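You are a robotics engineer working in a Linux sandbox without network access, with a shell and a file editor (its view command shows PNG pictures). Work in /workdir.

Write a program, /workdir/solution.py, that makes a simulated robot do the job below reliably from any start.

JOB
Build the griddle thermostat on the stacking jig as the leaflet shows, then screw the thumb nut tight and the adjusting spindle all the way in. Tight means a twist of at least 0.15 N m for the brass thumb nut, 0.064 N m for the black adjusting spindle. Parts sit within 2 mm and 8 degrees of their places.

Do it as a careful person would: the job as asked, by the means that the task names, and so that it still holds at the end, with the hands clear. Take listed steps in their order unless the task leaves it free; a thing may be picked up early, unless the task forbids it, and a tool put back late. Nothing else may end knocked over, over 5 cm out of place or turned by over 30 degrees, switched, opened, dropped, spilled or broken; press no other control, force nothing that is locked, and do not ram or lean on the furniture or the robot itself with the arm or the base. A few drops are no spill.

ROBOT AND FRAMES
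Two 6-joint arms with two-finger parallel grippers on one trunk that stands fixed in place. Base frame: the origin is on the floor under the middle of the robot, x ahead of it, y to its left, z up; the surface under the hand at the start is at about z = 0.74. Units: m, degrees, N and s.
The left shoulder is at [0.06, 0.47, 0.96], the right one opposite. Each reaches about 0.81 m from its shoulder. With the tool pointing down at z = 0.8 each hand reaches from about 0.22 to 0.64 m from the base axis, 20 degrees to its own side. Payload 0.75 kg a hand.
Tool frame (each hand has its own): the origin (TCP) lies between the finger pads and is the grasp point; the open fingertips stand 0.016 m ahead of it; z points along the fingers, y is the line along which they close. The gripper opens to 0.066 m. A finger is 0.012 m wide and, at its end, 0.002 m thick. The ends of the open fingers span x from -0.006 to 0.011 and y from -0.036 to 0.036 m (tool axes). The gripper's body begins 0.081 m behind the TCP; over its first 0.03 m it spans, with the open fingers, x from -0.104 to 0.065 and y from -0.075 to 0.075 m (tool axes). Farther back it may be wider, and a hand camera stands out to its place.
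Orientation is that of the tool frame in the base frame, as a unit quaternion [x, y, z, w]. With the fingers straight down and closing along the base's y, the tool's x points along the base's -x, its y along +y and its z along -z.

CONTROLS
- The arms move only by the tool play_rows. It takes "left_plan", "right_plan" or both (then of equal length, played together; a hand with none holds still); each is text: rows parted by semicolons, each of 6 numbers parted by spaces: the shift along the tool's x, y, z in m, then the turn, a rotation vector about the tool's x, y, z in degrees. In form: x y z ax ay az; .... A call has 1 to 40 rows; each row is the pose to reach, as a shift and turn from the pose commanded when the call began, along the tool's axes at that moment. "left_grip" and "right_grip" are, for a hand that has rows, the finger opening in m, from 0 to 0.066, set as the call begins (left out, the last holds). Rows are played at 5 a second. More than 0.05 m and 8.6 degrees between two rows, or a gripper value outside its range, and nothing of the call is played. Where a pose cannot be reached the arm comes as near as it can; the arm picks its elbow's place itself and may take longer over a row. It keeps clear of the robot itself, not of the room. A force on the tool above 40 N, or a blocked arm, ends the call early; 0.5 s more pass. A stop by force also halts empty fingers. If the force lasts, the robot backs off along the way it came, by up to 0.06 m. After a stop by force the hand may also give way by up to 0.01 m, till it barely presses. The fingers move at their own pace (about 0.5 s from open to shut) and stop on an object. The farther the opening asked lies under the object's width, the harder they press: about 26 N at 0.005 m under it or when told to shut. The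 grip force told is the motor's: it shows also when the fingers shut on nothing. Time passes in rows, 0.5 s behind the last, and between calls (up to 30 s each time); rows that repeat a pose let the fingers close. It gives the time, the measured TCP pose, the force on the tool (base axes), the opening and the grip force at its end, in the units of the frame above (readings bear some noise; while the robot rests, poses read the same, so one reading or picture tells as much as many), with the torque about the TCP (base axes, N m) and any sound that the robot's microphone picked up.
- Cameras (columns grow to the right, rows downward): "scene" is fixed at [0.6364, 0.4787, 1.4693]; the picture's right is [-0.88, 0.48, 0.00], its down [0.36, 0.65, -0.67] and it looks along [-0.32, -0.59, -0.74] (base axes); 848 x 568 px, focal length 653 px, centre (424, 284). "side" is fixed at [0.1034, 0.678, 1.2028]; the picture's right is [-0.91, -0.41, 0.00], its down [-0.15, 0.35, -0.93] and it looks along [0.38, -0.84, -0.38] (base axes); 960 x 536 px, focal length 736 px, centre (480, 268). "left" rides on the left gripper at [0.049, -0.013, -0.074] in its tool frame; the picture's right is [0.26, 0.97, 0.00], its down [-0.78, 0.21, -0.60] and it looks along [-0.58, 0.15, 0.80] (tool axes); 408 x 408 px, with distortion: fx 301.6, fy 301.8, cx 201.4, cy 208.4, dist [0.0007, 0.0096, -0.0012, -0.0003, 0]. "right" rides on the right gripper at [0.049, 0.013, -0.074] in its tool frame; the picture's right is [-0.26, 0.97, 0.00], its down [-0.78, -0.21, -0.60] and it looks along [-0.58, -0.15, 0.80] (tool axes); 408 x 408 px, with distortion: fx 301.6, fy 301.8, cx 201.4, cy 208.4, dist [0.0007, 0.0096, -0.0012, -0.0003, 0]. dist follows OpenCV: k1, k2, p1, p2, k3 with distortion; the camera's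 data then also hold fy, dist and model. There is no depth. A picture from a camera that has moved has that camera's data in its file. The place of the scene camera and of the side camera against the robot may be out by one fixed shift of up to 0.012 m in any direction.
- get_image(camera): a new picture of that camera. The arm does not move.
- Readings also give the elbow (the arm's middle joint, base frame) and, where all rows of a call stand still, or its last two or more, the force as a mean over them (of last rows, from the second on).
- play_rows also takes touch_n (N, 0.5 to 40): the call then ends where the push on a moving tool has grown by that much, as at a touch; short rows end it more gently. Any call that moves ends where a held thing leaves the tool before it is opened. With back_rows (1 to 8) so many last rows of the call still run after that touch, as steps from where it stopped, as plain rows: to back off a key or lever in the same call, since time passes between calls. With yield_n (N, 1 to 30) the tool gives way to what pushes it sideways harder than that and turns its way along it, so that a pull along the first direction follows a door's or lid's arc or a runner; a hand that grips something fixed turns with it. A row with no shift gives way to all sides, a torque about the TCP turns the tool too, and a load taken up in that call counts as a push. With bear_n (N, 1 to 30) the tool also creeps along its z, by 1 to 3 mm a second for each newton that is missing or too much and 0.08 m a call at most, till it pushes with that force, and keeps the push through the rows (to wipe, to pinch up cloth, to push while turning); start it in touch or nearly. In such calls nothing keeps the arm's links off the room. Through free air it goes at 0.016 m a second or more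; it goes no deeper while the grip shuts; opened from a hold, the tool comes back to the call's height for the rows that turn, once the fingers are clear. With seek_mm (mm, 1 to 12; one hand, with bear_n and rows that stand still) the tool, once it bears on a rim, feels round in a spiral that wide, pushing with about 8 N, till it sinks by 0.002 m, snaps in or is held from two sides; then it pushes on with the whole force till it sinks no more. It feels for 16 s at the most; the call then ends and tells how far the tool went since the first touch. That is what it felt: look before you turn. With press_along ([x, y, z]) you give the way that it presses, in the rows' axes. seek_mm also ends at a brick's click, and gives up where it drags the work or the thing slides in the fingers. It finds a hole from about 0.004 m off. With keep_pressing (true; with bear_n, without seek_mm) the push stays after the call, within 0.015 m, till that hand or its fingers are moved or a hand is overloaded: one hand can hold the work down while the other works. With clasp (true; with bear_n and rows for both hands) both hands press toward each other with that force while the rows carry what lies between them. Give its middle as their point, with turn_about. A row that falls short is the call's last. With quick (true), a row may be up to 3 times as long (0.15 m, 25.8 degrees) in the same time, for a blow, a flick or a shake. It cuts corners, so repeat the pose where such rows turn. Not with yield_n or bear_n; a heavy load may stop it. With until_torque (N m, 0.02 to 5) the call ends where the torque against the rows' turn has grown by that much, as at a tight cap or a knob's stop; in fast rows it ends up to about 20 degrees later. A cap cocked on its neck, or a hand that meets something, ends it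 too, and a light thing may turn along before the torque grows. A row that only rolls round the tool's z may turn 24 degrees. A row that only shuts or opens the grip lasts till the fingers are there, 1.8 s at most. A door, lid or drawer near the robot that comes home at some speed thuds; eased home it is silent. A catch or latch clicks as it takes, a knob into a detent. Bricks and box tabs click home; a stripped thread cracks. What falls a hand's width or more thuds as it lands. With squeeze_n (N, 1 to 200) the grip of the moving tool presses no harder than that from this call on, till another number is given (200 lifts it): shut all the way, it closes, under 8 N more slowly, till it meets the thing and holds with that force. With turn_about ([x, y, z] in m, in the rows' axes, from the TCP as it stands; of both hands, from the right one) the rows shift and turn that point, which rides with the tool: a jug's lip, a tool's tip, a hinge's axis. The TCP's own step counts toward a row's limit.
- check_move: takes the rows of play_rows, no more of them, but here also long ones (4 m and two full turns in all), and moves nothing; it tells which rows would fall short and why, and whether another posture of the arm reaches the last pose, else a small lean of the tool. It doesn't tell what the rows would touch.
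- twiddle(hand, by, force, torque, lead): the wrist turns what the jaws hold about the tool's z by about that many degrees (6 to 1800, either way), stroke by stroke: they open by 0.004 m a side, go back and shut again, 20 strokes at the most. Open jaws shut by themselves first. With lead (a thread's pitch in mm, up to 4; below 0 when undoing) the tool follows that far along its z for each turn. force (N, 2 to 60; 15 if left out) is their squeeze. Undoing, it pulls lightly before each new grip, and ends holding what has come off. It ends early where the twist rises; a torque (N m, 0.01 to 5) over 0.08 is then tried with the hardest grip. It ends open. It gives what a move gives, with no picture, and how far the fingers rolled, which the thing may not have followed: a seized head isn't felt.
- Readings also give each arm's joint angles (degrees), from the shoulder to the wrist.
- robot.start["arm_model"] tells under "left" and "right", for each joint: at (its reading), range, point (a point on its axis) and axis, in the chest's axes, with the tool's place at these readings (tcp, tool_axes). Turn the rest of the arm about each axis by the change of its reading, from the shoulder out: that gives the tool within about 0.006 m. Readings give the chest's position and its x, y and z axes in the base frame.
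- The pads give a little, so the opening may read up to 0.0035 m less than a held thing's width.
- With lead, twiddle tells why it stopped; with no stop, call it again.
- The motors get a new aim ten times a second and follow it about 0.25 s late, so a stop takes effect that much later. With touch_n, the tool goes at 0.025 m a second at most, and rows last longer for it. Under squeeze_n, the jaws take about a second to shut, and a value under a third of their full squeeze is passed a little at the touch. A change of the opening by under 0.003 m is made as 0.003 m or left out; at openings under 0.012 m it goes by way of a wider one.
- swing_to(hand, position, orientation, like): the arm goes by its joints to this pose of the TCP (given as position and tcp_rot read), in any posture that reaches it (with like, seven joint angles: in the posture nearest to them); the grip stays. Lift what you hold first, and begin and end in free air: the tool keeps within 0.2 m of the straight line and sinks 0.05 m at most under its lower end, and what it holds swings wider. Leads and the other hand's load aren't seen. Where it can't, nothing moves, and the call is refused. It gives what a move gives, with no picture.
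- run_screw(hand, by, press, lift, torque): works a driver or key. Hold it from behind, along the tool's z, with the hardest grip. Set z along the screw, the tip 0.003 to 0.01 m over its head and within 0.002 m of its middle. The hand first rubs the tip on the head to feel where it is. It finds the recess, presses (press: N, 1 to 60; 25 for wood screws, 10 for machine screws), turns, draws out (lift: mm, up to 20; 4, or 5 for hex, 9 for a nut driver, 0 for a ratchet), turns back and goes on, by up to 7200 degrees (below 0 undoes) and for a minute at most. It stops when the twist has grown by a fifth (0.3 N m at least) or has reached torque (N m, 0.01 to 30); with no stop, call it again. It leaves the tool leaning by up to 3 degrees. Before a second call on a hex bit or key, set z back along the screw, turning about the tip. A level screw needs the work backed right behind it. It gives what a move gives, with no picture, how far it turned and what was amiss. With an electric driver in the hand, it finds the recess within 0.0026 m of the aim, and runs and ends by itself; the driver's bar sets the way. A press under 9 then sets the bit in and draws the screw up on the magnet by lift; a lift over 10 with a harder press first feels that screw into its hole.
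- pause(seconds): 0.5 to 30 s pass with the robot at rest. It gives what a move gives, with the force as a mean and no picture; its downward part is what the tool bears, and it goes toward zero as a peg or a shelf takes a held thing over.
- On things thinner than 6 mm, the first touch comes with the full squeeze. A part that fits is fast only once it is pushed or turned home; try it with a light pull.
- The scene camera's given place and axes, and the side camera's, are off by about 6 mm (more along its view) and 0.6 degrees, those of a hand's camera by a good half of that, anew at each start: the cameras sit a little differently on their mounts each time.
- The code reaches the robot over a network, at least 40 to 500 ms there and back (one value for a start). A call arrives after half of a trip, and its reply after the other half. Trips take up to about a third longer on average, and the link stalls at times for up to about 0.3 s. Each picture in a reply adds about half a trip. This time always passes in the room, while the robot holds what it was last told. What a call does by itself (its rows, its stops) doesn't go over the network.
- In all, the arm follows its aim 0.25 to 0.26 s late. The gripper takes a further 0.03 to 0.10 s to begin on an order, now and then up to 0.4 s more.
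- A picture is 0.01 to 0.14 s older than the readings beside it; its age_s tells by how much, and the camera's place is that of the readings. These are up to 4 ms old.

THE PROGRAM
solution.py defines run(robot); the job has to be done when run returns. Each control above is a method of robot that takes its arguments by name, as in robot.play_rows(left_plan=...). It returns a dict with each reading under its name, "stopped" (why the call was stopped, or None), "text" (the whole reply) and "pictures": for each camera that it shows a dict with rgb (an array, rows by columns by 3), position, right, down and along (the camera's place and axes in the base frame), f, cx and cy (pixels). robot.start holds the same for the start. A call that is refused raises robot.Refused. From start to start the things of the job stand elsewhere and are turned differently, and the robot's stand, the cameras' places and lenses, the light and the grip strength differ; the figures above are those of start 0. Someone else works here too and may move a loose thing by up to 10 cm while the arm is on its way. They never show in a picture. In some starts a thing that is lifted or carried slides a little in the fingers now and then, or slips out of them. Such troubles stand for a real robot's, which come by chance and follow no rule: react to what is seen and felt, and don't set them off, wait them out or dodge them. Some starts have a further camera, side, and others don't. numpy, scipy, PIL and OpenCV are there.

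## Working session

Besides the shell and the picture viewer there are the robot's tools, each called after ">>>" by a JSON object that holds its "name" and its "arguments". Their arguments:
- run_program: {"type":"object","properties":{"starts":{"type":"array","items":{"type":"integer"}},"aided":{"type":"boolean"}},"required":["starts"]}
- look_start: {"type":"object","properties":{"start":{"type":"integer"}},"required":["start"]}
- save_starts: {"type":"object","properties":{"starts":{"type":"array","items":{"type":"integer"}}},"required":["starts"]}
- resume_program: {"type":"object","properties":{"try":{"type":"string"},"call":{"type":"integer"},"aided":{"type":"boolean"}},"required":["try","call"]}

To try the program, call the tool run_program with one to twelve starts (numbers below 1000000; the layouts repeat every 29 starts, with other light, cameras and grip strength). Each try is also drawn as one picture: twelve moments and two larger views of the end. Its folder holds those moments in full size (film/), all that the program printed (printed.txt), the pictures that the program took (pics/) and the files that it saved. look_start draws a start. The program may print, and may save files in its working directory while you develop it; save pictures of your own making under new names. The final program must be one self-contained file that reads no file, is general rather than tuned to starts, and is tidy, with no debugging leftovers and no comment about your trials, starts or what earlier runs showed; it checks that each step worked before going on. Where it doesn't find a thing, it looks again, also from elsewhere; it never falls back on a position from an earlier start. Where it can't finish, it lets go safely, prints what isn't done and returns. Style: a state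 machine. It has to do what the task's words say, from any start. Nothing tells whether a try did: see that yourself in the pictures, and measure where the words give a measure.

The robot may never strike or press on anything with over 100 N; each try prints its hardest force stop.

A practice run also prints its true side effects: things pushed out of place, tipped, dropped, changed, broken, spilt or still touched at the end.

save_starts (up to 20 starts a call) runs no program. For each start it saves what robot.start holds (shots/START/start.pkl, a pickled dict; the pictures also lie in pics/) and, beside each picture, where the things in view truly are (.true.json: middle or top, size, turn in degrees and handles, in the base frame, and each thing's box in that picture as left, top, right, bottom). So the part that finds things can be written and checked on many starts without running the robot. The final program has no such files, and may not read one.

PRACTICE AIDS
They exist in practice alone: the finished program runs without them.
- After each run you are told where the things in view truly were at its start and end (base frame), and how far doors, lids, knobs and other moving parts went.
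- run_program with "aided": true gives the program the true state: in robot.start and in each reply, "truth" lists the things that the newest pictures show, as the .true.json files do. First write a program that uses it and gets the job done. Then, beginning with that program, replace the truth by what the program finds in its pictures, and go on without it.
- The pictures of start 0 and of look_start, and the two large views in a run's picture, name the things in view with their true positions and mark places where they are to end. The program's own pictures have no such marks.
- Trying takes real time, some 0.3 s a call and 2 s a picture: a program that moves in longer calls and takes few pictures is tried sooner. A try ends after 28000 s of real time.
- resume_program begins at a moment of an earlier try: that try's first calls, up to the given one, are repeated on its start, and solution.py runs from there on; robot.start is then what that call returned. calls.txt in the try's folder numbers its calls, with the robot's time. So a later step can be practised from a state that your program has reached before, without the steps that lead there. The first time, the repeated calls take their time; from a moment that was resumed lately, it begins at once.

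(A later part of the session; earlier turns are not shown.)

```bash
cd /workdir && cat src/h_search.py src/i_bench.py dev/t18.py dev/sv.py dev/lib.py
```

```text
# ---------------------------------------------------------------- finding things in pictures

# For each stuff, set against the table's own: log red/green, log blue/green, log brightness; then their spreads.
TONES = np.array([[[0.36, 0.0, 0.25], [0.1, 0.035, 0.5]], [[0.56, -0.7, 0], [0.14, 0.24, 0.5]],
                  [[0.88, -0.44, 0], [0.15, 0.13, 0.45]], [[0.42, -0.035, 0.65], [0.06, 0.035, 0.35]],
                  [[0.7, -0.18, -0.2], [0.12, 0.07, 0.45]], [[0.37, 0.01, -0.8], [0.1, 0.045, 0.4]],
                  [[0.455, -0.1, 0.4], [0.06, 0.035, 0.6]], [[0.36, 0.06, 0.05], [0.08, 0.04, 0.45]],
                  [[0, -0.005, -0.2], [0.08, 0.05, 0.8]]], np.float32)
WORKSPACE = ((0.185, 0.74), (-0.6, 0.45))
FIXTURES = ('jig', 'rack', 'tray')


class Sight:
    """A view, and how far each pixel speaks for each stuff rather than for what is known to be there."""

    def __init__(self, view, bodies):
        self.view = view
        rgb = cv2.GaussianBlur(view.rgb.astype(np.float32), (0, 0), 0.7)
        log = np.log(rgb + 6)
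        tone = np.dstack([log[..., 0] - log[..., 1], log[..., 2] - log[..., 1], np.log(rgb.mean(2) + 6)])
        teal = (tone[..., 0] < -0.25) & (np.abs(tone[..., 1]) < 0.2) & (tone[..., 2] > 3.8)
        tone -= np.median(tone[teal], 0) if teal.mean() > 0.02 else np.float32([-0.43, -0.01, 4.7])
        like = np.array([np.exp(-0.5 * np.square((tone - mean) / spread) @ np.ones(3, np.float32))
                         for mean, spread in TONES])
        behind = np.full((view.h, view.w), TABLE, np.uint8)
        for shape, T, thing in bodies:
            if thing and thing.kind in FIXTURES:
                self.paint(behind, shape, T, shape.solids[0].stuff, 0)
        there = np.take_along_axis(like, behind[None].astype(int), 0)
        odds = 100 * (like[:TABLE] - there - 0.015) / (like[:TABLE] + there + 0.06)
        self.odds = np.pad(odds.astype(np.int8), ((0, 0), (1, 1), (1, 1)))
        self.clear = np.pad(np.ones_like(behind), 1)
        for shape, T, thing in bodies:
            if not (thing and thing.kind in FIXTURES):
                self.block(shape, T)

    def paint(self, image, shape, T, value, rim, pad=0):
        for solid in shape.solids:
            P = apply(T, solid.rim if shape.step < 0.01 else shape.P)
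            P = P[(P - self.view.T[:3, 3]) @ self.view.T[:3, 2] > 0.01]
            if len(P):
                outline = cv2.convexHull(((self.view.project(P) + pad) * 8).astype(np.int32))
                cv2.fillConvexPoly(image, outline, int(value), shift=3)
                if rim:
                    cv2.polylines(image, [outline], True, int(value), rim, shift=3)

    def block(self, shape, T):
        """Marks the pixels that a known thing takes."""
        self.paint(self.clear, shape, T, 0, 2 if shape.step < 0.01 else 12, 1)
        self.odds *= self.clear.view(np.int8)

    def pixels(self, P):
        uv = self.view.project(P) + 1.5
        return (np.clip(uv[..., 1], 0, self.view.h + 1).astype(int), np.clip(uv[..., 0], 0, self.view.w + 1).astype(int))


def heights(things, P):
    """How far the tops of the things stand over the table under these points."""
    top = np.zeros(P.shape[:-1])
    for thing in things:
        Q = apply(inv(thing.T), P)
        for solid in thing.shape.solids:
            low, high = solid.rim.min(0), solid.rim.max(0)
            over = ((Q[..., :2] > low[:2]) & (Q[..., :2] < high[:2])).all(-1)
            top = np.maximum(top, over * (thing.T[2, 3] + high[2] - TABLE_Z))
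    return top


class Find:
    """A pose at which a thing may be, and how well the pictures' colours and edges bear it out."""

    def __init__(self, kind, T, sigma, colour, edges):
        self.kind, self.T, self.sigma, self.colour, self.edges = kind, T, sigma, colour, edges
        self.worth = edges + 0.5 * colour


class Search:
    """Looks for one kind of thing in some sights: by colour all over the table, then by its edges."""

    AT_REST, ASKEW = spread_of((3, 3, 0.15), (0.2, 0.2, 7)), spread_of((3, 3, 4), (16, 16, 7))

    def __init__(self, kind, sights, known, random):
        self.kind, self.shape, self.sights, self.known, self.random = kind, SHAPES[kind], sights, known, random
        self.large = kind not in GRIPS
        shape = self.shape
        pick = random.permutation(len(shape.skin))[:240]
        self.P, self.N, self.stuff = shape.skin[pick], shape.skin_normal[pick], shape.skin_stuff[pick]
        self.sign = np.ones(len(pick))
        self.main = np.bincount(self.stuff).argmax()
        main = shape.skin[shape.skin_stuff == self.main]
        self.anchor = main[norm(main - (main.mean(0) + UP * shape.reach * 0.2)).argmin()]
        if kind in FIXTURES:
            around = shape.solids[0].corner[..., 1, :].reshape(-1, 3)[[0, 1, 3, 2, 0]]
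            around = around + 0.012 * np.sign(around - around[:4].mean(0))
            around = np.concatenate([np.linspace(a, b, 20) for a, b in zip(around, around[1:])])
            self.P[::3], self.N[::3], self.sign[::3] = random.permutation(around), UP, -1

    def weigh(self, poses, count=240):
        """For each pose: the sum of what the pixels say for it, and the weight of those pixels."""
        turn = poses[:, :3, :3].transpose(0, 2, 1)
        P = self.P[:count] @ turn + poses[:, None, :3, 3]
        middle = self.shape.centre @ turn + poses[:, :3, 3]
        total, weight = np.zeros(len(poses)), np.zeros(len(poses))
        for sight in self.sights:
            view = sight.view
            eye = view.T[:3, 3] - middle
            near = np.flatnonzero(view.shows(view.project(middle), -view.f * self.shape.reach / norm(eye).min()))
            if len(near):
                facing = np.maximum((turn[near] @ unit(eye[near])[..., None])[..., 0] @ self.N[:count].T, 0)
                at = sight.pixels(P[near])
                total[near] += (facing * sight.odds[(self.stuff[:count],) + at]) @ self.sign[:count] / 100
                weight[near] += (facing * sight.clear[at]).sum(1)
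        return total, weight

    def rough(self, rest, near):
        """The best poses on a grid, all resting alike, that stand clear of each other."""
        step = 0.008 if self.large else 0.004
        grid = np.stack(np.meshgrid(*(np.arange(*span, step) for span in WORKSPACE), TABLE_Z), -1).reshape(-1, 3)
        if near is not None:
            grid = grid[norm(grid[:, :2] - near[0][:2]) < near[1]]
        grid[:, 2] = apply(rest, self.anchor)[2]
        raised = heights(self.known, grid)
        grid = np.r_[grid, grid[raised > 0] + UP * 0.008, grid[raised > 0] + UP * 0.016]
        votes = sum(s.odds[(self.main,) + s.pixels(grid)].astype(int) for s in self.sights)
        grid = grid[np.argsort(-votes)[:min(np.count_nonzero(votes > 25), 1500 if self.large else 400)]]
        if not len(grid):
            return []
        upright = self.kind in ROUND and abs(rest[2, 2]) > 0.95
        yaws = np.arange(0, 1 if upright else 360, 18 if self.kind in ROUND else 10) * DEG
        poses = np.array([pose(R=rot_z(a) @ rest[:3, :3]) @ pose(-self.anchor) for a in yaws])[None].repeat(len(grid), 0)
        poses[..., :3, 3] += grid[:, None]
        poses = poses.reshape(-1, 4, 4)
        score = np.concatenate([self.rate(poses[k:k + 4000], 60) for k in range(0, len(poses), 4000)])
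        ends = (self.shape.centre + np.array([[-0.5], [0.5]]) * [self.shape.reach, 0, 0]) @ poses[:, :3, :3].transpose(0, 2, 1)
        ends += poses[:, None, :3, 3]
        found = []
        while len(found) < 6 and score.max() > 0.1:
            best = score.argmax()
            found.append(poses[best])
            score[norm((ends - ends[best])[..., :2]).max(1) < self.shape.reach * 0.7] = 0
        return found

    def rate(self, poses, count=240):
        total, weight = self.weigh(poses, count)
        return total / np.sqrt((weight + 0.1 * count) * 0.25 * count)

    def closer(self, T, sigma):
        """Improves a pose by colour, with ever narrower random trials."""
        spread = sigma * (1 + self.large * np.array([1.5, 1.5, 0, 0, 0, 0]))
        for _ in range(6):
            d = self.random.normal(size=(100, 6)) * spread
            d[0] = 0
            poses = np.tile(T, (100, 1, 1))
            poses[:, :3, :3] = Rotation.from_rotvec(d[:, 3:]).as_matrix() @ T[:3, :3]
            poses[:, :3, 3] = apply(T, self.shape.centre) + d[:, :3] - poses[:, :3, :3] @ self.shape.centre
            best = d[np.argsort(-self.rate(poses))[:14]]
            centre = apply(T, self.shape.centre)
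            T = shifted(turned_about(T, centre, rot_exp(best.mean(0)[3:])), best.mean(0)[:3])
            spread = 0.6 * best.std(0) + 0.35 * spread
        return T

    def fit(self, T, sigma):
        """Fits a pose to the pictures' edges, and gives the match (0 to 1)."""
        centre = apply(T, self.shape.centre)
        sights = [s for s in self.sights if s.clear[s.pixels(apply(T, self.P))].mean() > 0.3]
        sights = sorted(sights, key=lambda s: norm(s.view.T[:3, 3] - centre) / s.clear[s.pixels(apply(T, self.P))].mean())
        others = [(t.shape, t.T) for t in self.known if norm(t.T[:3, 3] - centre) < t.shape.reach + 0.06]
        d, match, weight = np.zeros(6), 0.0, 0.0
        for spreads in ((7, 5.5, 4),) * self.large + ((3, 2.2, 1.6), (1.3, 1, 0.9, 0.9)):
            now = shifted(turned_about(T, centre, rot_exp(d[3:])), d[:3])
            traces = [Trace(s.view, self.shape, now, others) for s in sights[:4]]
            for sight, trace in zip(sights, traces):
                trace.weight = trace.weight * sight.clear[sight.pixels(trace.P)]
            traces = [t for t in traces if t.weight.sum() > 5]
            for spread in spreads:
                H = np.diag(sigma ** -2.0)
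                g, match, weight = -H @ d, 0.0, 0.0
                for trace in traces:
                    trace.place(shifted(turned_about(T, centre, rot_exp(d[3:])), d[:3]))
                    offset, trust = trace.measure(spread)
                    J = trace.jacobian(centre + d[:3])
                    weighted = J.T * (trust * 0.2 / spread ** 2)
                    H, g = H + weighted @ J, g + weighted @ offset
                    match, weight = match + trace.match @ trace.weight, weight + trace.weight.sum()
                d = d + np.linalg.solve(H, g)
        return shifted(turned_about(T, centre, rot_exp(d[3:])), d[:3]), match / (weight + 10)

    def finds(self, near=None):
        """The likely places of this kind of thing, the best first."""
        starts = [T for rest in RESTS[self.kind] for T in self.rough(rest, near)]
        if not starts:
            return []
        rates = self.rate(np.array(starts))
        found = []
        for k in np.argsort(-rates)[:8]:
            if rates[k] < 0.3 * rates.max():
                break
            for sigma in (self.AT_REST,) if self.large else (self.AT_REST, self.ASKEW):
                T = starts[k]
                if sigma is self.AT_REST and apply(T, self.shape.hull)[:, 2].min() > TABLE_Z + MM:
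                    sigma = sigma + spread_of((0, 0, 2), 0)
                T, edges = self.fit(self.closer(T, sigma), sigma)
                total, weight = self.weigh(T[None])
                found.append(Find(self.kind, T, sigma, total[0] / (weight[0] + 10), edges - 0.04 * (sigma is self.ASKEW)))
        return sorted(found, key=lambda f: -f.worth)
# ---------------------------------------------------------------- keeping track of the bench

PARTS = ('brass', 'copper', 'bridge', 'bimetal', 'bracket', 'spindle', 'nut', 'tube', 'ring', 'ring', 'ring')
PLATFORM = (SHAPES['platform'], pose(), None)


class Shot:
    """A hand camera's picture with the readings that go with it."""

    def __init__(self, arm, view):
        self.arm, self.view, self.reply = arm, view, arm.reply


class Bench:
    """Both arms, the things on the table, and the looking that keeps their poses known."""

    def __init__(self, robot):
        self.arms = [Arm(robot, name) for name in ('left', 'right')]
        self.belief = Belief(self.arms)
        self.things = self.belief.things
        self.random = np.random.default_rng(1)
        self.jig = None

    def recalled(self, shots):
        """Goes through shots, each with its arm as it stood then."""
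        now = [arm.reply for arm in self.arms]
        for shot in shots:
            shot.arm.read(shot.reply)
            shot.view.T = shot.arm.camera
            yield shot
        for arm, reply in zip(self.arms, now):
            arm.read(reply)

    def sights(self, shots):
        return [Sight(shot.view, [PLATFORM] + [b[:3] for b in self.belief.bodies() if b[3] in (None, shot.arm)])
                for shot in self.recalled(shots)]

    def find_jig(self, shots):
        """Finds the jig in each shot by itself, and brings both arms into line with it."""
        for shot in shots:
            if not hasattr(shot, 'jig'):
                finds = Search('jig', self.sights([shot]), [], self.random).finds()
                good = finds and finds[0].edges > 0.4 and finds[0].colour > 0.45
                shot.jig = [(f, inv(shot.view.T) @ f.T) for f in finds if f.worth > finds[0].worth - 0.25] if good else []
        seen = [shot for shot in shots if shot.jig]

        def support(T):
            return [max([(f.worth, k) for k, (f, _) in enumerate(shot.jig) if norm(gap(f.T, T) / spread_of(70, 14)) < 1],
                        default=(0, None)) for shot in seen]

        best = max((shot.jig[0][0].T for shot in seen), key=lambda T: sum(w for w, _ in support(T)), default=None)
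        agreed = [] if best is None else [(shot, w, k) for shot, (w, k) in zip(seen, support(best)) if w]
        if len({shot.arm for shot, _, _ in agreed}) < 2:
            return False
        agreed.sort(key=lambda a: -a[1])
        self.jig = self.belief.add(Thing('jig', best), spread_of((40, 40, 0.05), (0.03, 0.03, 8)))
        for shot, (_, _, k) in zip(self.recalled([a[0] for a in agreed]), agreed):
            self.belief.align(shot.view, shot.arm, self.jig, shot.view.T @ shot.jig[k][1])
        for arm in self.arms:
            arm.read(arm.reply)
        self.calibrate([a[0] for a in agreed])
        return True

    def calibrate(self, shots):
        for shot in self.recalled(shots):
            shot.matches = self.belief.observe(shot.view, shot.arm)

    def find(self, kinds, shots, near=None):
        """Looks for things in shots and takes up those that show. Gives the new things."""
        sights, found = self.sights(shots), []
        for kind in kinds:
            fixtures = [t for t in self.things if t.kind in FIXTURES]
            finds = Search(kind, sights, fixtures, self.random).finds(near)
            self.log(kind, finds)
            if finds and finds[0].edges > 0.33 and finds[0].colour > 0.3:
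                found.append(self.belief.add(Thing(kind, finds[0].T), finds[0].sigma))
                for sight in sights:
                    sight.block(found[-1].shape, found[-1].T)
        for shot in shots:
            shot.view.forget()
        return found

    def log(self, kind, finds):
        pass
from sv import *
def run(k,verbose=True):
    fixed,log=load(k);t0=time.time();b=Bench(Fake(log[0][1]));A={a.name:a for a in b.arms};shots=[]
    for h,r,o in log:A[h].read(r);shots.append(Shot(A[h],View(o['pictures'][h])))
    ok=b.find_jig(shots)
    print('START',k,ok,' '.join('%.2f'%s.jig[0][0].edges if s.jig else '-' for s in shots),'%.1fs'%(time.time()-t0))
    if not ok:return
    off=np.r_[SHIFT.get(k%29,(0,0)),0];G=pose((0.492,-0.008,0.754)+off,rot_z(-np.pi/2));TR=truth(k)
    lf=[t for o in fixed+[l[2] for l in log] for t in o['truth'] if t['name']=='leaflet'][:1]
    def err(kind,T):
        W=G@inv(b.jig.T)@T;c=apply(W,SHAPES[kind].centre)
        if kind in('rack','tray'):return norm(W[:2,3]-(np.array({'rack':(0.472,0.176),'tray':(0.492,-0.230)}[kind])+off[:2]))*1e3,wrap(yaw_of(W)+np.pi/2)/DEG,0,0
        if kind=='leaflet':return (norm(W[:2,3]-lf[0]['centre'][:2])*1e3,wrap(yaw_of(W)-lf[0]['yaw']*DEG)/DEG,0,0) if lf else (0,0,0,0)
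        t=min((t for t in TR if NAMES[t['name']]==kind),key=lambda t:norm(c-t['centre']))
        return norm(c-t['centre'])*1e3,0 if kind in ROUND else wrap(yaw_of(W)-t['yaw']*DEG)/DEG,tilt_of(W)/DEG,t['tilt']
    def lg(kind,F):
        e=err(kind,F[0].T) if F else None
        bad=not F or e[0]>4+10*(kind=='leaflet') or abs(e[1])>4 or abs(e[2]-e[3])>6 and kind!='ring' or F[0].edges<.5
        if verbose or bad:print('  %s %-8s'%('!' if bad else ' ',kind),' | '.join('%3.0f %4.0f t%3.0f/%3.0f c%.2f e%.2f%s'%(*err(kind,f.T),f.colour,f.edges,'A' if f.sigma is Search.ASKEW else ' ') for f in F[:4]))
    b.log=lg
    b.find(('tray','rack','leaflet'),shots);b.belief.soften();b.calibrate(shots)
    b.find(PARTS,shots);b.belief.soften();b.calibrate(shots)
    print('   final',' '.join('%s %.1f'%(t.kind[:5],err(t.kind,t.T)[0]) for t in b.things[1:]),'jig',gap(b.jig.T,G)*U6,'%.1fs'%(time.time()-t0))
    return b,shots
if __name__=='__main__':
    ks=[int(a) for a in sys.argv[1:]] or STARTS
    for k in ks:run(k,len(ks)<3)
from lib import *
STARTS=[0,1,2,7,8,10,14,15,19,21,23,26]
def load(k):return pickle.load(open(sorted(glob.glob('/workdir/runs/*_start%d/survey.pkl'%k))[-1],'rb'))
class Fake:
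    def __init__(s,o):s.start=o
def calibrated(k):
    fixed,log=load(k);A={h:Arm(Fake(log[0][1]),h) for h in('left','right')};B=Belief(list(A.values()));TH=seed(B,k);P0=B.P.copy();out=[]
    for rnd in range(2):
        B.P=P0.copy()
        for h,r,o in log:
            a=A[h];a.read(r);v=View(o['pictures'][h]);m=B.observe(v,a);a.lost=False
            if rnd:out.append((v,[b[:3] for b in B.bodies()],m))
    return A,B,TH,out
import sys,pickle,glob,json,os,time
sys.path.insert(0,'/workdir/dev')
from plot import *
for f in sorted(glob.glob('/workdir/src/*.py')):exec(compile(open(f).read(),f,'exec'))
np.set_printoptions(suppress=True,linewidth=200,precision=2)
NAMES={'stud bracket':'bracket','grey bimetal strip':'bimetal','brown ceramic tube':'tube','white ceramic ring':'ring','brass contact spring':'brass','copper contact spring':'copper','steel top bridge':'bridge','brass thumb nut':'nut','black adjusting spindle':'spindle'}
SHIFT={2:(.05,0),24:(.05,0),23:(.1,0),3:(0,-.05),6:(0,-.05),7:(0,-.05),10:(0,-.05),15:(0,-.05),20:(0,-.1),26:(0,-.2)}
U6=np.array([1e3]*3+[57.296]*3)
def truth(start):
    th={}
    for f in glob.glob(f'/workdir/shots/{start%29}/pics/*.true.json'):
        for t in json.load(open(f))['things']:
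            if t['name'] in NAMES:th[(t['name'],tuple(t['centre']))]=t
    return list(th.values())
def true_pose(t):
    n=NAMES[t['name']];sh=SHAPES[n];R=rot_z(t['yaw']*DEG);c=(sh.P.min(0)+sh.P.max(0))/2
    if n=='spindle':R=rot_z((t['yaw']-90)*DEG)@rot_y(t['tilt']*DEG)
    if n=='copper':R=R@rot_y(-t['tilt']*DEG)
    return pose(np.array(t['centre'])-R@c,R)
def seed(B,start):
    off=np.r_[SHIFT.get(start%29,(0,0)),0];Rm=rot_z(-np.pi/2);out={}
    for n,p in(('jig',(0.492,-0.008,0.754)),('rack',(0.472,0.176,0.74)),('tray',(0.492,-0.230,0.74))):
        out[n]=[B.add(Thing(n,pose(p+off,Rm)),spread_of((2,2,.05),(.03,.03,.5)))]
    for t in truth(start):
        n=NAMES[t['name']];T=true_pose(t);flat=t['tilt']==0
        if flat:T[2,3]=t['foot_top_z'][0]
        out.setdefault(n,[]).append(B.add(Thing(n,T),spread_of((1,1,.15),(.2,.2,2)) if flat else spread_of(1.5,3)))
    return out
def draw(view,bodies,scale=2,box=None,gamma=0.8):
    im=cv2.resize((255*(view.rgb/255.)**gamma).astype(np.uint8),None,fx=scale,fy=scale,interpolation=cv2.INTER_CUBIC)
    items=[b[:2] for b in bodies]
    for k,(sh,T) in enumerate(items):
        if (T[:3,3]-view.T[:3,3])@view.T[:3,2]<0:continue
        t=Trace(view,sh,T,[o for j,o in enumerate(items) if j!=k])
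        for u in t.uv:cv2.circle(im,tuple(np.round(((u+0.5)*scale-0.5)*16).astype(int)),int(8+2*scale),(255,0,0),-1,cv2.LINE_AA,4)
    if box is not None:
        x,y,r=[int(v*scale) for v in box];im=cv2.copyMakeBorder(im,r,r,r,r,0);x=np.clip(x,0,im.shape[1]-2*r);y=np.clip(y,0,im.shape[0]-2*r);im=im[y:y+2*r,x:x+2*r]
    return im
```

```bash
cd /workdir && cat dev/harness.py && cat solution.py
```

```text
from lib import *
class Rob:
    def __init__(s,r):s.r=r;s.start=r.start;s.n=0;s.Refused=r.Refused
    def __getattr__(s,k):
        if k.startswith('__'):raise AttributeError(k)
        f=getattr(s.r,k)
        def g(**kw):
            o=f(**kw);s.n+=1;s.last=o;return o
        return g
def start_no():return int(os.getcwd().split('start')[-1].split('_')[0])
class X:
    def __init__(s,robot):
        s.robot=Rob(robot);s.A={h:Arm(s.robot,h) for h in('left','right')};s.B=Belief(list(s.A.values()));s.TH=seed(s.B,start_no());s.k=0;s.shots=[];s.moves=[]
        s.jig=s.TH['jig'][0]
    def save(s,name):
        for a in s.A.values():a.robot=None
        d=dict(s.__dict__);d.pop('robot');d['shots']=[]
        pickle.dump(dict(A={h:{k:v for k,v in a.__dict__.items() if k not in('belief','reply')} for h,a in s.A.items()},P=s.B.P,TH=[(t.kind,t.own,t.holder and t.holder.name,t.at) for t in s.B.things]),open(name+'.pkl','wb'))
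        for a in s.A.values():a.robot=s.robot
        print('CHECKPOINT',name,'call',s.robot.n)
    def load(s,path):
        d=pickle.load(open(path,'rb'));s.B.P=d['P']
        for h,a in s.A.items():a.__dict__.update(d['A'][h]);a.robot=s.robot;a.read(s.robot.start)
        for t,(k,own,h,at) in zip(s.B.things,d['TH']):t.own=own;t.holder=h and s.A[h];t.at=at
    def look(s,a,tag='',show=True):
        v=a.view();T0=a.camera;m=s.B.observe(v,a);a.lost=False;s.v=v
        if show:print('  look',s.k,tag,a.name[0],gap(a.camera,T0)*U6,' '.join('%s %.2f'%(t.kind[:5],x) for t,x in m.items()))
        cv2.imwrite('o%03d.jpg'%s.k,draw(v,s.B.bodies(),2)[...,::-1]);cv2.imwrite('r%03d.png'%s.k,v.rgb[...,::-1]);s.k+=1
        return m
    def calibrate(s):
        log=[];c=s.jig.T[:3,3];P0=s.B.P.copy()
        for a in s.A.values():
            a.anchor();sd=a.side
            for tg,dist,sl,ar,ro in((c+[-.04,.08*sd,0],.27,12,130*sd,0),(c+[-.05,.15*sd,0],.22,10,150*sd,60),(c+[-.1,.05*sd,0],.22,25,100*sd,120),(c+[0,.03*sd,0],.2,35,160*sd,200),(c+[-.03,.1*sd,0],.2,20,60*sd,270)):
                best=max(((min(a.ease(T),15)-abs(wrap((r-ro)*DEG))*3,r,T) for r in range(0,360,15) for T in[camera_aimed(a,tg,dist,sl*DEG,ar*DEG,r*DEG)]),key=lambda x:x[0])
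                if a.ease(best[2])<3:print('skip view');continue
                a.swing(a.joints_for(best[2]));s.look(a,'cal',False);log.append((a,s.v,a.reply))
            s.park(a)
        now={a:a.reply for a in s.A.values()}
        s.B.P=P0
        for a,v,o in log:
            for b in s.A.values():b.read(o)
            m=s.B.observe(v,a);print('cal',a.name,' '.join('%s %.2f'%(t.kind[:5],x) for t,x in m.items()))
        for a,o in now.items():a.read(o);print(a.name,a.offset/DEG,gap(a.base,pose(a.shoulder))*U6)
    def park(s,a):
        T=pose([0.26,0.33*a.side,0.95],rot_z(0)@DOWN);a.swing(a.joints_for(T))
    def st(s,a,T,tag=''):
        o=a.reply;print('  ',tag,'n',s.robot.n,'err',gap(a.tool,T)*U6,'F',o[a.name+'_ft_force'],'op %.1f'%(a.opening*1e3),'gf',o[a.name+'_gripper_force'],[l for l in o['text'].split('\n') if 'sound' in l.lower() or 'heard' in l.lower()] or '')
    def to(s,a,T,tag='',step=0.02,**kw):
        q0=a.q;p=a.line(T,step);ok=a.follow(p,**kw);s.st(a,T,tag);s.moves.append((a.name,q0,p[-1],a.q,a.aim,tag));return ok
    def over(s,a,T,z=0.87,grip=None):
        tip=apply(a.tool,TIP)[2]
        if tip<z-0.02:a.follow(a.line(shifted(a.tool,UP*(z-tip))))
        a.swing(a.joints_for(shifted(T,UP*(z-apply(T,TIP)[2]))),grip)
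    def best(s,a,T,g,sym,opening,skip,prefer=None):
        cloud=cloud_of([t for t in s.B.things if t not in skip],T[:3,3]);out=[]
        for ph in(range(0,360,10) if sym else[0]):
            Tp=T@pose(R=rot_z(ph*DEG));tool=Tp@g.T;e=min(a.ease(tool),a.ease(shifted(tool,UP*0.07)))
            if e>3:f,r,tb=hand_room(tool,opening,cloud);out.append((min(e,15)+min(f*1e3,6)*3+min(r*1e3,15)+e*0.01,ph,e,f,r,tb))
        if not out:return None
        b=max(out);print('   best',a.name,'phi',b[1],'ease %.1f'%b[2],np.array(b[3:])*1e3);return pose(R=rot_z(b[1]*DEG))
    def pick(s,a,th,g,sym=False,**kw):
        S=s.best(a,th.T,g,sym,g.width+0.01,[th]);th.own=th.own@S
        goal=lambda h:shifted(th.T@g.T,UP*h)
        s.over(a,goal(0),grip=g.width+0.012)
        for h in(0.035,0.012):
            s.to(a,goal(h),'pre');s.look(a,'pre')
        s.to(a,goal(0.003),'near',step=0.004)
        if norm(gap(a.tool,goal(.003))[:2])>0.7*MM:s.to(a,goal(0.003),'near')
        s.to(a,goal(0),'at',step=0.002);a.jaws(0,**kw);s.st(a,goal(0),'closed')
        own=inv(a.tool)@th.T;c=apply(own,np.array(g.point)*MM);own[1,3]-=c[1]-TIP[1]
        s.B.put(th,own,spread_of((1,.5,1),(3,4,2)),holder=a)
        s.to(a,shifted(a.tool,UP*0.03),'lift',step=0.006);s.look(a,'held');print('   in hand moved',gap(th.own,own)*U6,'vs plan',gap(th.own,inv(g.T))*U6)
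    def take(s,a,th,g,start,**kw):
        if th.kind in ROUND:s.B.put(th,start,spread_of((1,1,.15),(.2,.2,.01)) if tilt_of(start)<.1 else spread_of(1,2))
        goal=lambda h:shifted(th.T@g.T,UP*h)
        s.over(a,goal(0),grip=g.width+0.009)
        for h in(0.04,0.014):
            s.to(a,goal(h),'pre');s.look(a,'pre')
        s.to(a,goal(0.004),'near',step=0.004)
        for i in range(3):
            s.to(a,goal(-0.0003),'at',step=0.002);e=gap(a.tool,goal(0))
            if norm(e[:2])<1.2*MM and -1.5*MM<e[2]<0.7*MM:break
        a.jaws(0,**kw);s.st(a,goal(0),'closed')
        own=inv(a.tool)@th.T;c=apply(own,np.array(g.point)*MM);own[1,3]-=c[1]-TIP[1]
        s.B.put(th,own,spread_of((1,.5,1),(3,4,2)),holder=a)
        s.to(a,shifted(a.tool,UP*0.03),'lift',step=0.006);s.look(a,'held');print('   in hand moved',gap(th.own,own)*U6,'vs plan',gap(th.own,inv(g.T))*U6)
    def stack(s,th,z,mouth,arms=None):
        br=s.TH['bracket'][0];t0=time.time()
        axis=lambda:pose(br.T[:3,3]*[1,1,0]+UP*(s.jig.T[2,3]+z*MM),rot_z(yaw_of(br.T)))
        while True:
            c,direct=plan_carry(arms or list(s.A.values()),th,axis(),s.B.things);a,g,start,to=c.arm,c.grip,c.start,c.to;S=inv(axis())@to
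            print('==',th.kind,a.name,direct,'score %.1f'%c.score,np.array(g.point),g.turn,g.lean,to[:3,3]*1e3,'%.1fs'%(time.time()-t0))
            for b in s.A.values():
                if b is not a and abs(b.tool[1,3])<0.28:s.park(b)
            s.take(a,th,g,start)
            if direct:break
            s.over(a,to@inv(th.own),0.83)
            for h in(12,4,-1):s.to(a,shifted(to,UP*h*MM)@inv(th.own),'lay',step=0.004)
            a.follow([a.q],grip=g.width+0.008);T=to.copy();T[:2,3]=th.T[:2,3];s.B.put(th,T,spread_of((1,1,.3),(.5,.5,2)))
            s.to(a,shifted(a.tool,UP*0.04),'up',step=0.008);s.look(a,'after')
        def goal(h):
            T=shifted(axis()@S,UP*h*MM)
            if th.kind in ROUND:
                tool=T@g.T;now=tool@th.own;w=cross(now[:3,2],UP);tool=turned_about(tool,now[:3,3],rot_exp(w));return shifted(tool,T[:3,3]-now[:3,3])
            return T@inv(th.own)
        def pe(tag):
            e=gap(th.T,axis()@S)*U6;print('     ',tag,'part',e,'tilt %.1f'%(tilt_of(th.T)/DEG));return e
        top=44-z
        s.over(a,goal(0),0.85)
        for h in(top+25,top+8):
            s.to(a,goal(h),'hover',step=0.008);s.B.loosen(th,spread_of(.3,.5));s.look(a,'hover');pe('hover')
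        m=mouth-z
        s.enter(a,th,lambda h:goal(m+h),lambda:apply(axis(),UP*m*MM),pe)
        s.B.loosen(th,spread_of(.5,2));s.look(a,'in');e=pe('in')
        for h in list(np.arange(m-14,3,-12))+[-1]:
            s.to(a,goal(h),'down',step=0.003,rest=False);e=pe('down')
        s.B.loosen(th,spread_of(.5,2));s.look(a,'seated');e=pe('seated')
        s.a,s.g,s.goal,s.pe=a,g,goal,pe
        if th.kind=='nut':return
        a.follow([a.q],grip=g.width+0.006);s.B.put(th,axis()@S,spread_of((.3,.3,.5),(.5,.5,.01 if th.kind in ROUND else 1.5)),on=br);s.B.loosen(br,spread_of((.3,.3,0),(0,0,.5)))
        s.to(a,shifted(a.tool,UP*(0.815-apply(a.tool,TIP)[2])),'up',step=0.008);s.look(a,'after');pe('after')
        pickle.dump(s.moves,open('moves.pkl','wb'))
    def enter(s,a,th,goal,mouth,pe,depth=4.5):
        for attempt in range(8):
            s.to(a,goal(3),'near',step=0.004)
            if attempt%2==0:s.look(a,'near')
            for k in range(5):
                p=th.T[:3,3];J=a.effect(p)[:3,[0,1,4]];d=np.linalg.solve(J,mouth()-p);miss=(J[:,[0,2]]@d[[0,2]]);h=(p-mouth())[2]
                ms=np.abs(d[[0,2]])*norm(J.T[[0,2]]);print('       miss',ms*1e3,'h %.1f'%(h*1e3))
                if (ms<0.45*MM).all() and h>0.3*MM:break
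                q=a.q.copy();q[[0,4]]+=d[[0,2]]*(ms>0.3*MM)
                if h+miss[2]<0.8*MM:q[1]+=(2.5*MM-h-miss[2])/J[2,1]
                q0=a.q;a.follow([q]);s.moves.append((a.name,q0,q,a.q,a.aim,'trim'))
            q=a.q.copy();q[1]+=(mouth()[2]-depth*MM-th.T[2,3])/J[2,1]
            a.follow(np.linspace(a.q,q,5)[1:],rest=False);e=(th.T[:3,3]-mouth())*1e3;print('     ENTER',attempt,e,a.reply[a.name+'_ft_force'])
            if e[2]<-1.7:return True
    def cone(s,a,g,centre,psi):return pose(centre,rot_z(psi))@g.T
    def cone_range(s,a,g,centre,m=5):
        mid=np.arctan2(*(a.shoulder-centre)[1::-1])+(np.pi if g.lean<0 else 0)
        ps=mid+np.arange(-90,91,2)*DEG;ok=a.ease(np.array([s.cone(a,g,centre,p) for p in ps]))>m
        return ps[ok].max(),ps[ok].min()
    def stroke(s,a,g,centre,p0,p1,n=None,**kw):
        n=n or int(abs(p1-p0)/(6*DEG))+1
        path=a.joints_for(np.array([s.cone(a,g,centre,p) for p in np.linspace(p0,p1,n+1)[1:]]));a.follow(path,**kw)
        T=a.tool@inv(g.T);o=a.reply
        print('    stroke n',s.robot.n,'off',(T[:3,3]-centre)*1e3,'psi err %.2f'%(wrap(yaw_of(T)-p1)/DEG),'tilt %.1f'%(tilt_of(T)/DEG),'F',o[a.name+'_ft_force'],'M',o[a.name+'_torque'],'op %.1f'%(a.opening*1e3),[l for l in o['text'].split('\n') if ':' not in l or l.split(':')[0].split('_')[0].split(' ')[0] not in('t','left','right','chest')] or '')
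    def tau(s,a):
        o=a.reply;pl,ax,T=a.chain(a.q);J=np.c_[cross(ax,T[:3,3]-pl),ax];return J@np.r_[o[a.name+'_ft_force'],o[a.name+'_torque']]
    def sweep(s,a,g,centre,p0,p1,grip,wait,step=6,**kw):
        n=int(abs(p1-p0)/(step*DEG))+1
        path=a.joints_for(np.array([s.cone(a,g,centre,p) for p in np.linspace(p0,p1,n+1)[1:]]))
        aims,last=[a.aim]*wait,a.q
        for q in path:
            sag,fr=a.give(q);aims.append(q+sag+fr*np.clip((q-last)/(0.04*DEG),-1,1));last=q
        ok=a.play(aims+[aims[-1]],grip,**kw)
        T=a.tool@inv(g.T);o=a.reply
        print('    sweep n',s.robot.n,'off',(T[:3,3]-centre)*1e3,'psi err %.2f'%(wrap(yaw_of(T)-p1)/DEG),'F',o[a.name+'_ft_force'],'Mz',o[a.name+'_torque'][2],'tau',s.tau(a)[3:],'lag6 %.2f'%((aims[-1]-a.q)[5]/DEG),'op %.1f'%(a.opening*1e3),o[a.name+'_gripper_force'],[l for l in o['text'].split('\n') if ':' not in l or l.split(':')[0].split('_')[0].split(' ')[0] not in('t','left','right','chest')] or '')
        return ok
import sys
sys.path.insert(0,'/workdir/dev')
from harness import *
def run(robot):
    rb=Rob(robot);A={h:Arm(rb,h) for h in('left','right')};log=[]
    def park(a):a.swing(a.joints_for(pose([0.27,0.36*a.side,0.98],DOWN)))
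    for a in A.values():a.anchor();park(a)
    fixed=[robot.get_image(camera=c) for c in robot.start['pictures'] if c in('scene','side')]
    for a in A.values():
        for x,y,sl,r in((.54,.02,22,20),(.34,.02,10,320),(.33,.2,0,270),(.34,.38,0,200),(.54,.38,12,150),(.54,.2,15,220),(.46,.08,35,180)):
            tg=np.array([x,y*a.side,.74]);ar=np.arctan2(*(a.shoulder-tg)[1::-1])
            a.swing(a.joints_for(camera_aimed(a,tg,.27,sl*DEG,ar,r*DEG)));o=robot.get_image(camera=a.name);log.append((a.name,{k:v for k,v in a.reply.items() if k!='pictures'},o))
        park(a)
    pickle.dump((fixed,log),open('survey.pkl','wb'))
```

View /workdir/start0/pics/000_scene.png

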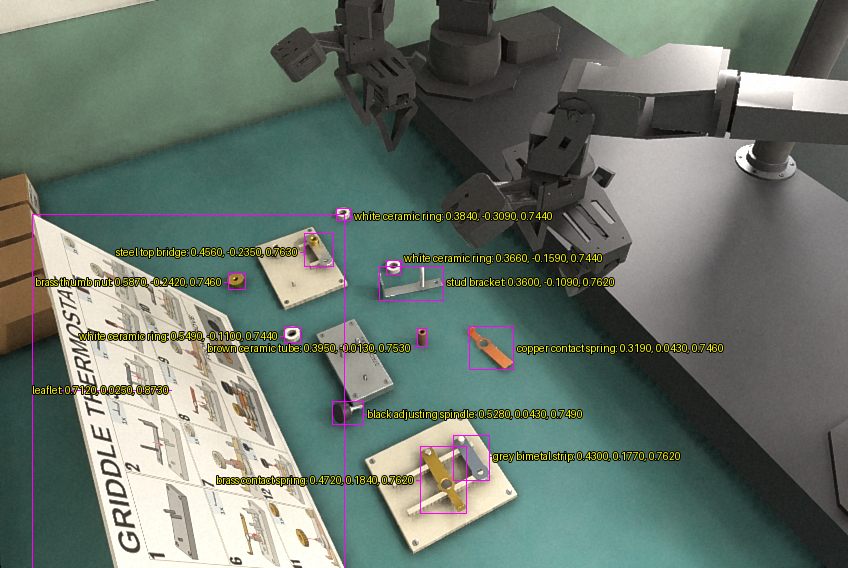

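```bash
cd /workdir/dev && cat t12.py plot.py t17.py && export OPENBLAS_NUM_THREADS=1 && python3 t12.py 0
```

```text
from lib import *
k=int(sys.argv[1])
fixed,log=pickle.load(open(glob.glob('/workdir/runs/*_start%d/survey.pkl'%k)[-1],'rb'))
ims=[o['pictures'][h]['rgb'] for h,r,o in log]+[cv2.resize(list(o['pictures'].values())[0]['rgb'],(408,272),interpolation=cv2.INTER_AREA) for o in fixed]
grid(ims,4,'/workdir/v/a.png')
import numpy as np, cv2
COL=[(200,0,0),(0,150,0),(0,0,220),(200,120,0),(160,0,160),(0,150,150),(0,0,0)]
def plot(series,title='',w=500,h=300,line=True):
    im=np.full((h,w,3),255,np.uint8)
    X=np.concatenate([np.asarray(s[0],float) for s in series]);Y=np.concatenate([np.asarray(s[1],float) for s in series])
    x0,x1,y0,y1=X.min(),X.max()+1e-9,Y.min(),Y.max()+1e-9
    f=lambda x,y:(int(50+(x-x0)/(x1-x0)*(w-60)),int(h-20-(y-y0)/(y1-y0)*(h-40)))
    for v in np.linspace(y0,y1,5):cv2.line(im,f(x0,v),f(x1,v),(225,225,225));cv2.putText(im,'%.3g'%v,(0,f(x0,v)[1]+4),0,0.38,(0,0,0))
    for v in np.linspace(x0,x1,5):cv2.putText(im,'%.3g'%v,(f(v,y0)[0]-15,h-4),0,0.38,(0,0,0))
    for k,(x,y) in enumerate(series):
        P=[f(a,b) for a,b in zip(x,y)]
        for p in P:cv2.circle(im,p,2,COL[k%7],-1)
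        if line:cv2.polylines(im,[np.array(P)],False,COL[k%7],1,cv2.LINE_AA)
    cv2.putText(im,title,(55,12),0,0.45,(0,0,0));return im
def grid(ims,n,path=None):
    h=max(i.shape[0] for i in ims);w=max(i.shape[1] for i in ims)
    ims=[cv2.copyMakeBorder(i,0,h-i.shape[0],0,w-i.shape[1],0) for i in ims]
    while len(ims)%n:ims.append(ims[0]*0)
    m=np.vstack([np.hstack(ims[k:k+n]) for k in range(0,len(ims),n)])
    if path:cv2.imwrite(path,m[...,::-1])
    return m
from sv import *
plat=(SHAPES['platform'],pose(),None)
for k in STARTS+[-j for j in range(29,40)]:
    if k>=0:fixed,log=load(k);pics=[list(o['pictures'].values())[0] for o in fixed]
    else:k=-k;pics=[p for n,p in pickle.load(open('/workdir/shots/%d/start.pkl'%k,'rb'))['pictures'].items() if n in('scene','side')]
    t0=time.time();S=[Sight(View(p),[plat]) for p in pics[:1]];off=np.r_[SHIFT.get(k%29,(0,0)),0];out=''
    for n,p in(('rack',(0.472,0.176,0.74)),('tray',(0.492,-0.230,0.74)),('jig',(0.492,-0.008,0.754))):
        F=Search(n,S,[],np.random.default_rng(0)).finds()
        out+=' | '+n+' '+'; '.join('%3.0f %4.0f c%.2f e%.2f'%(norm(f.T[:2,3]-(p+off)[:2])*1e3,wrap(yaw_of(f.T)+np.pi/2)/DEG,f.colour,f.edges) for f in F[:3])
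        if F:[s.block(SHAPES[n],F[0].T) for s in S]
    print(k,out,'%.1f'%(time.time()-t0))
```

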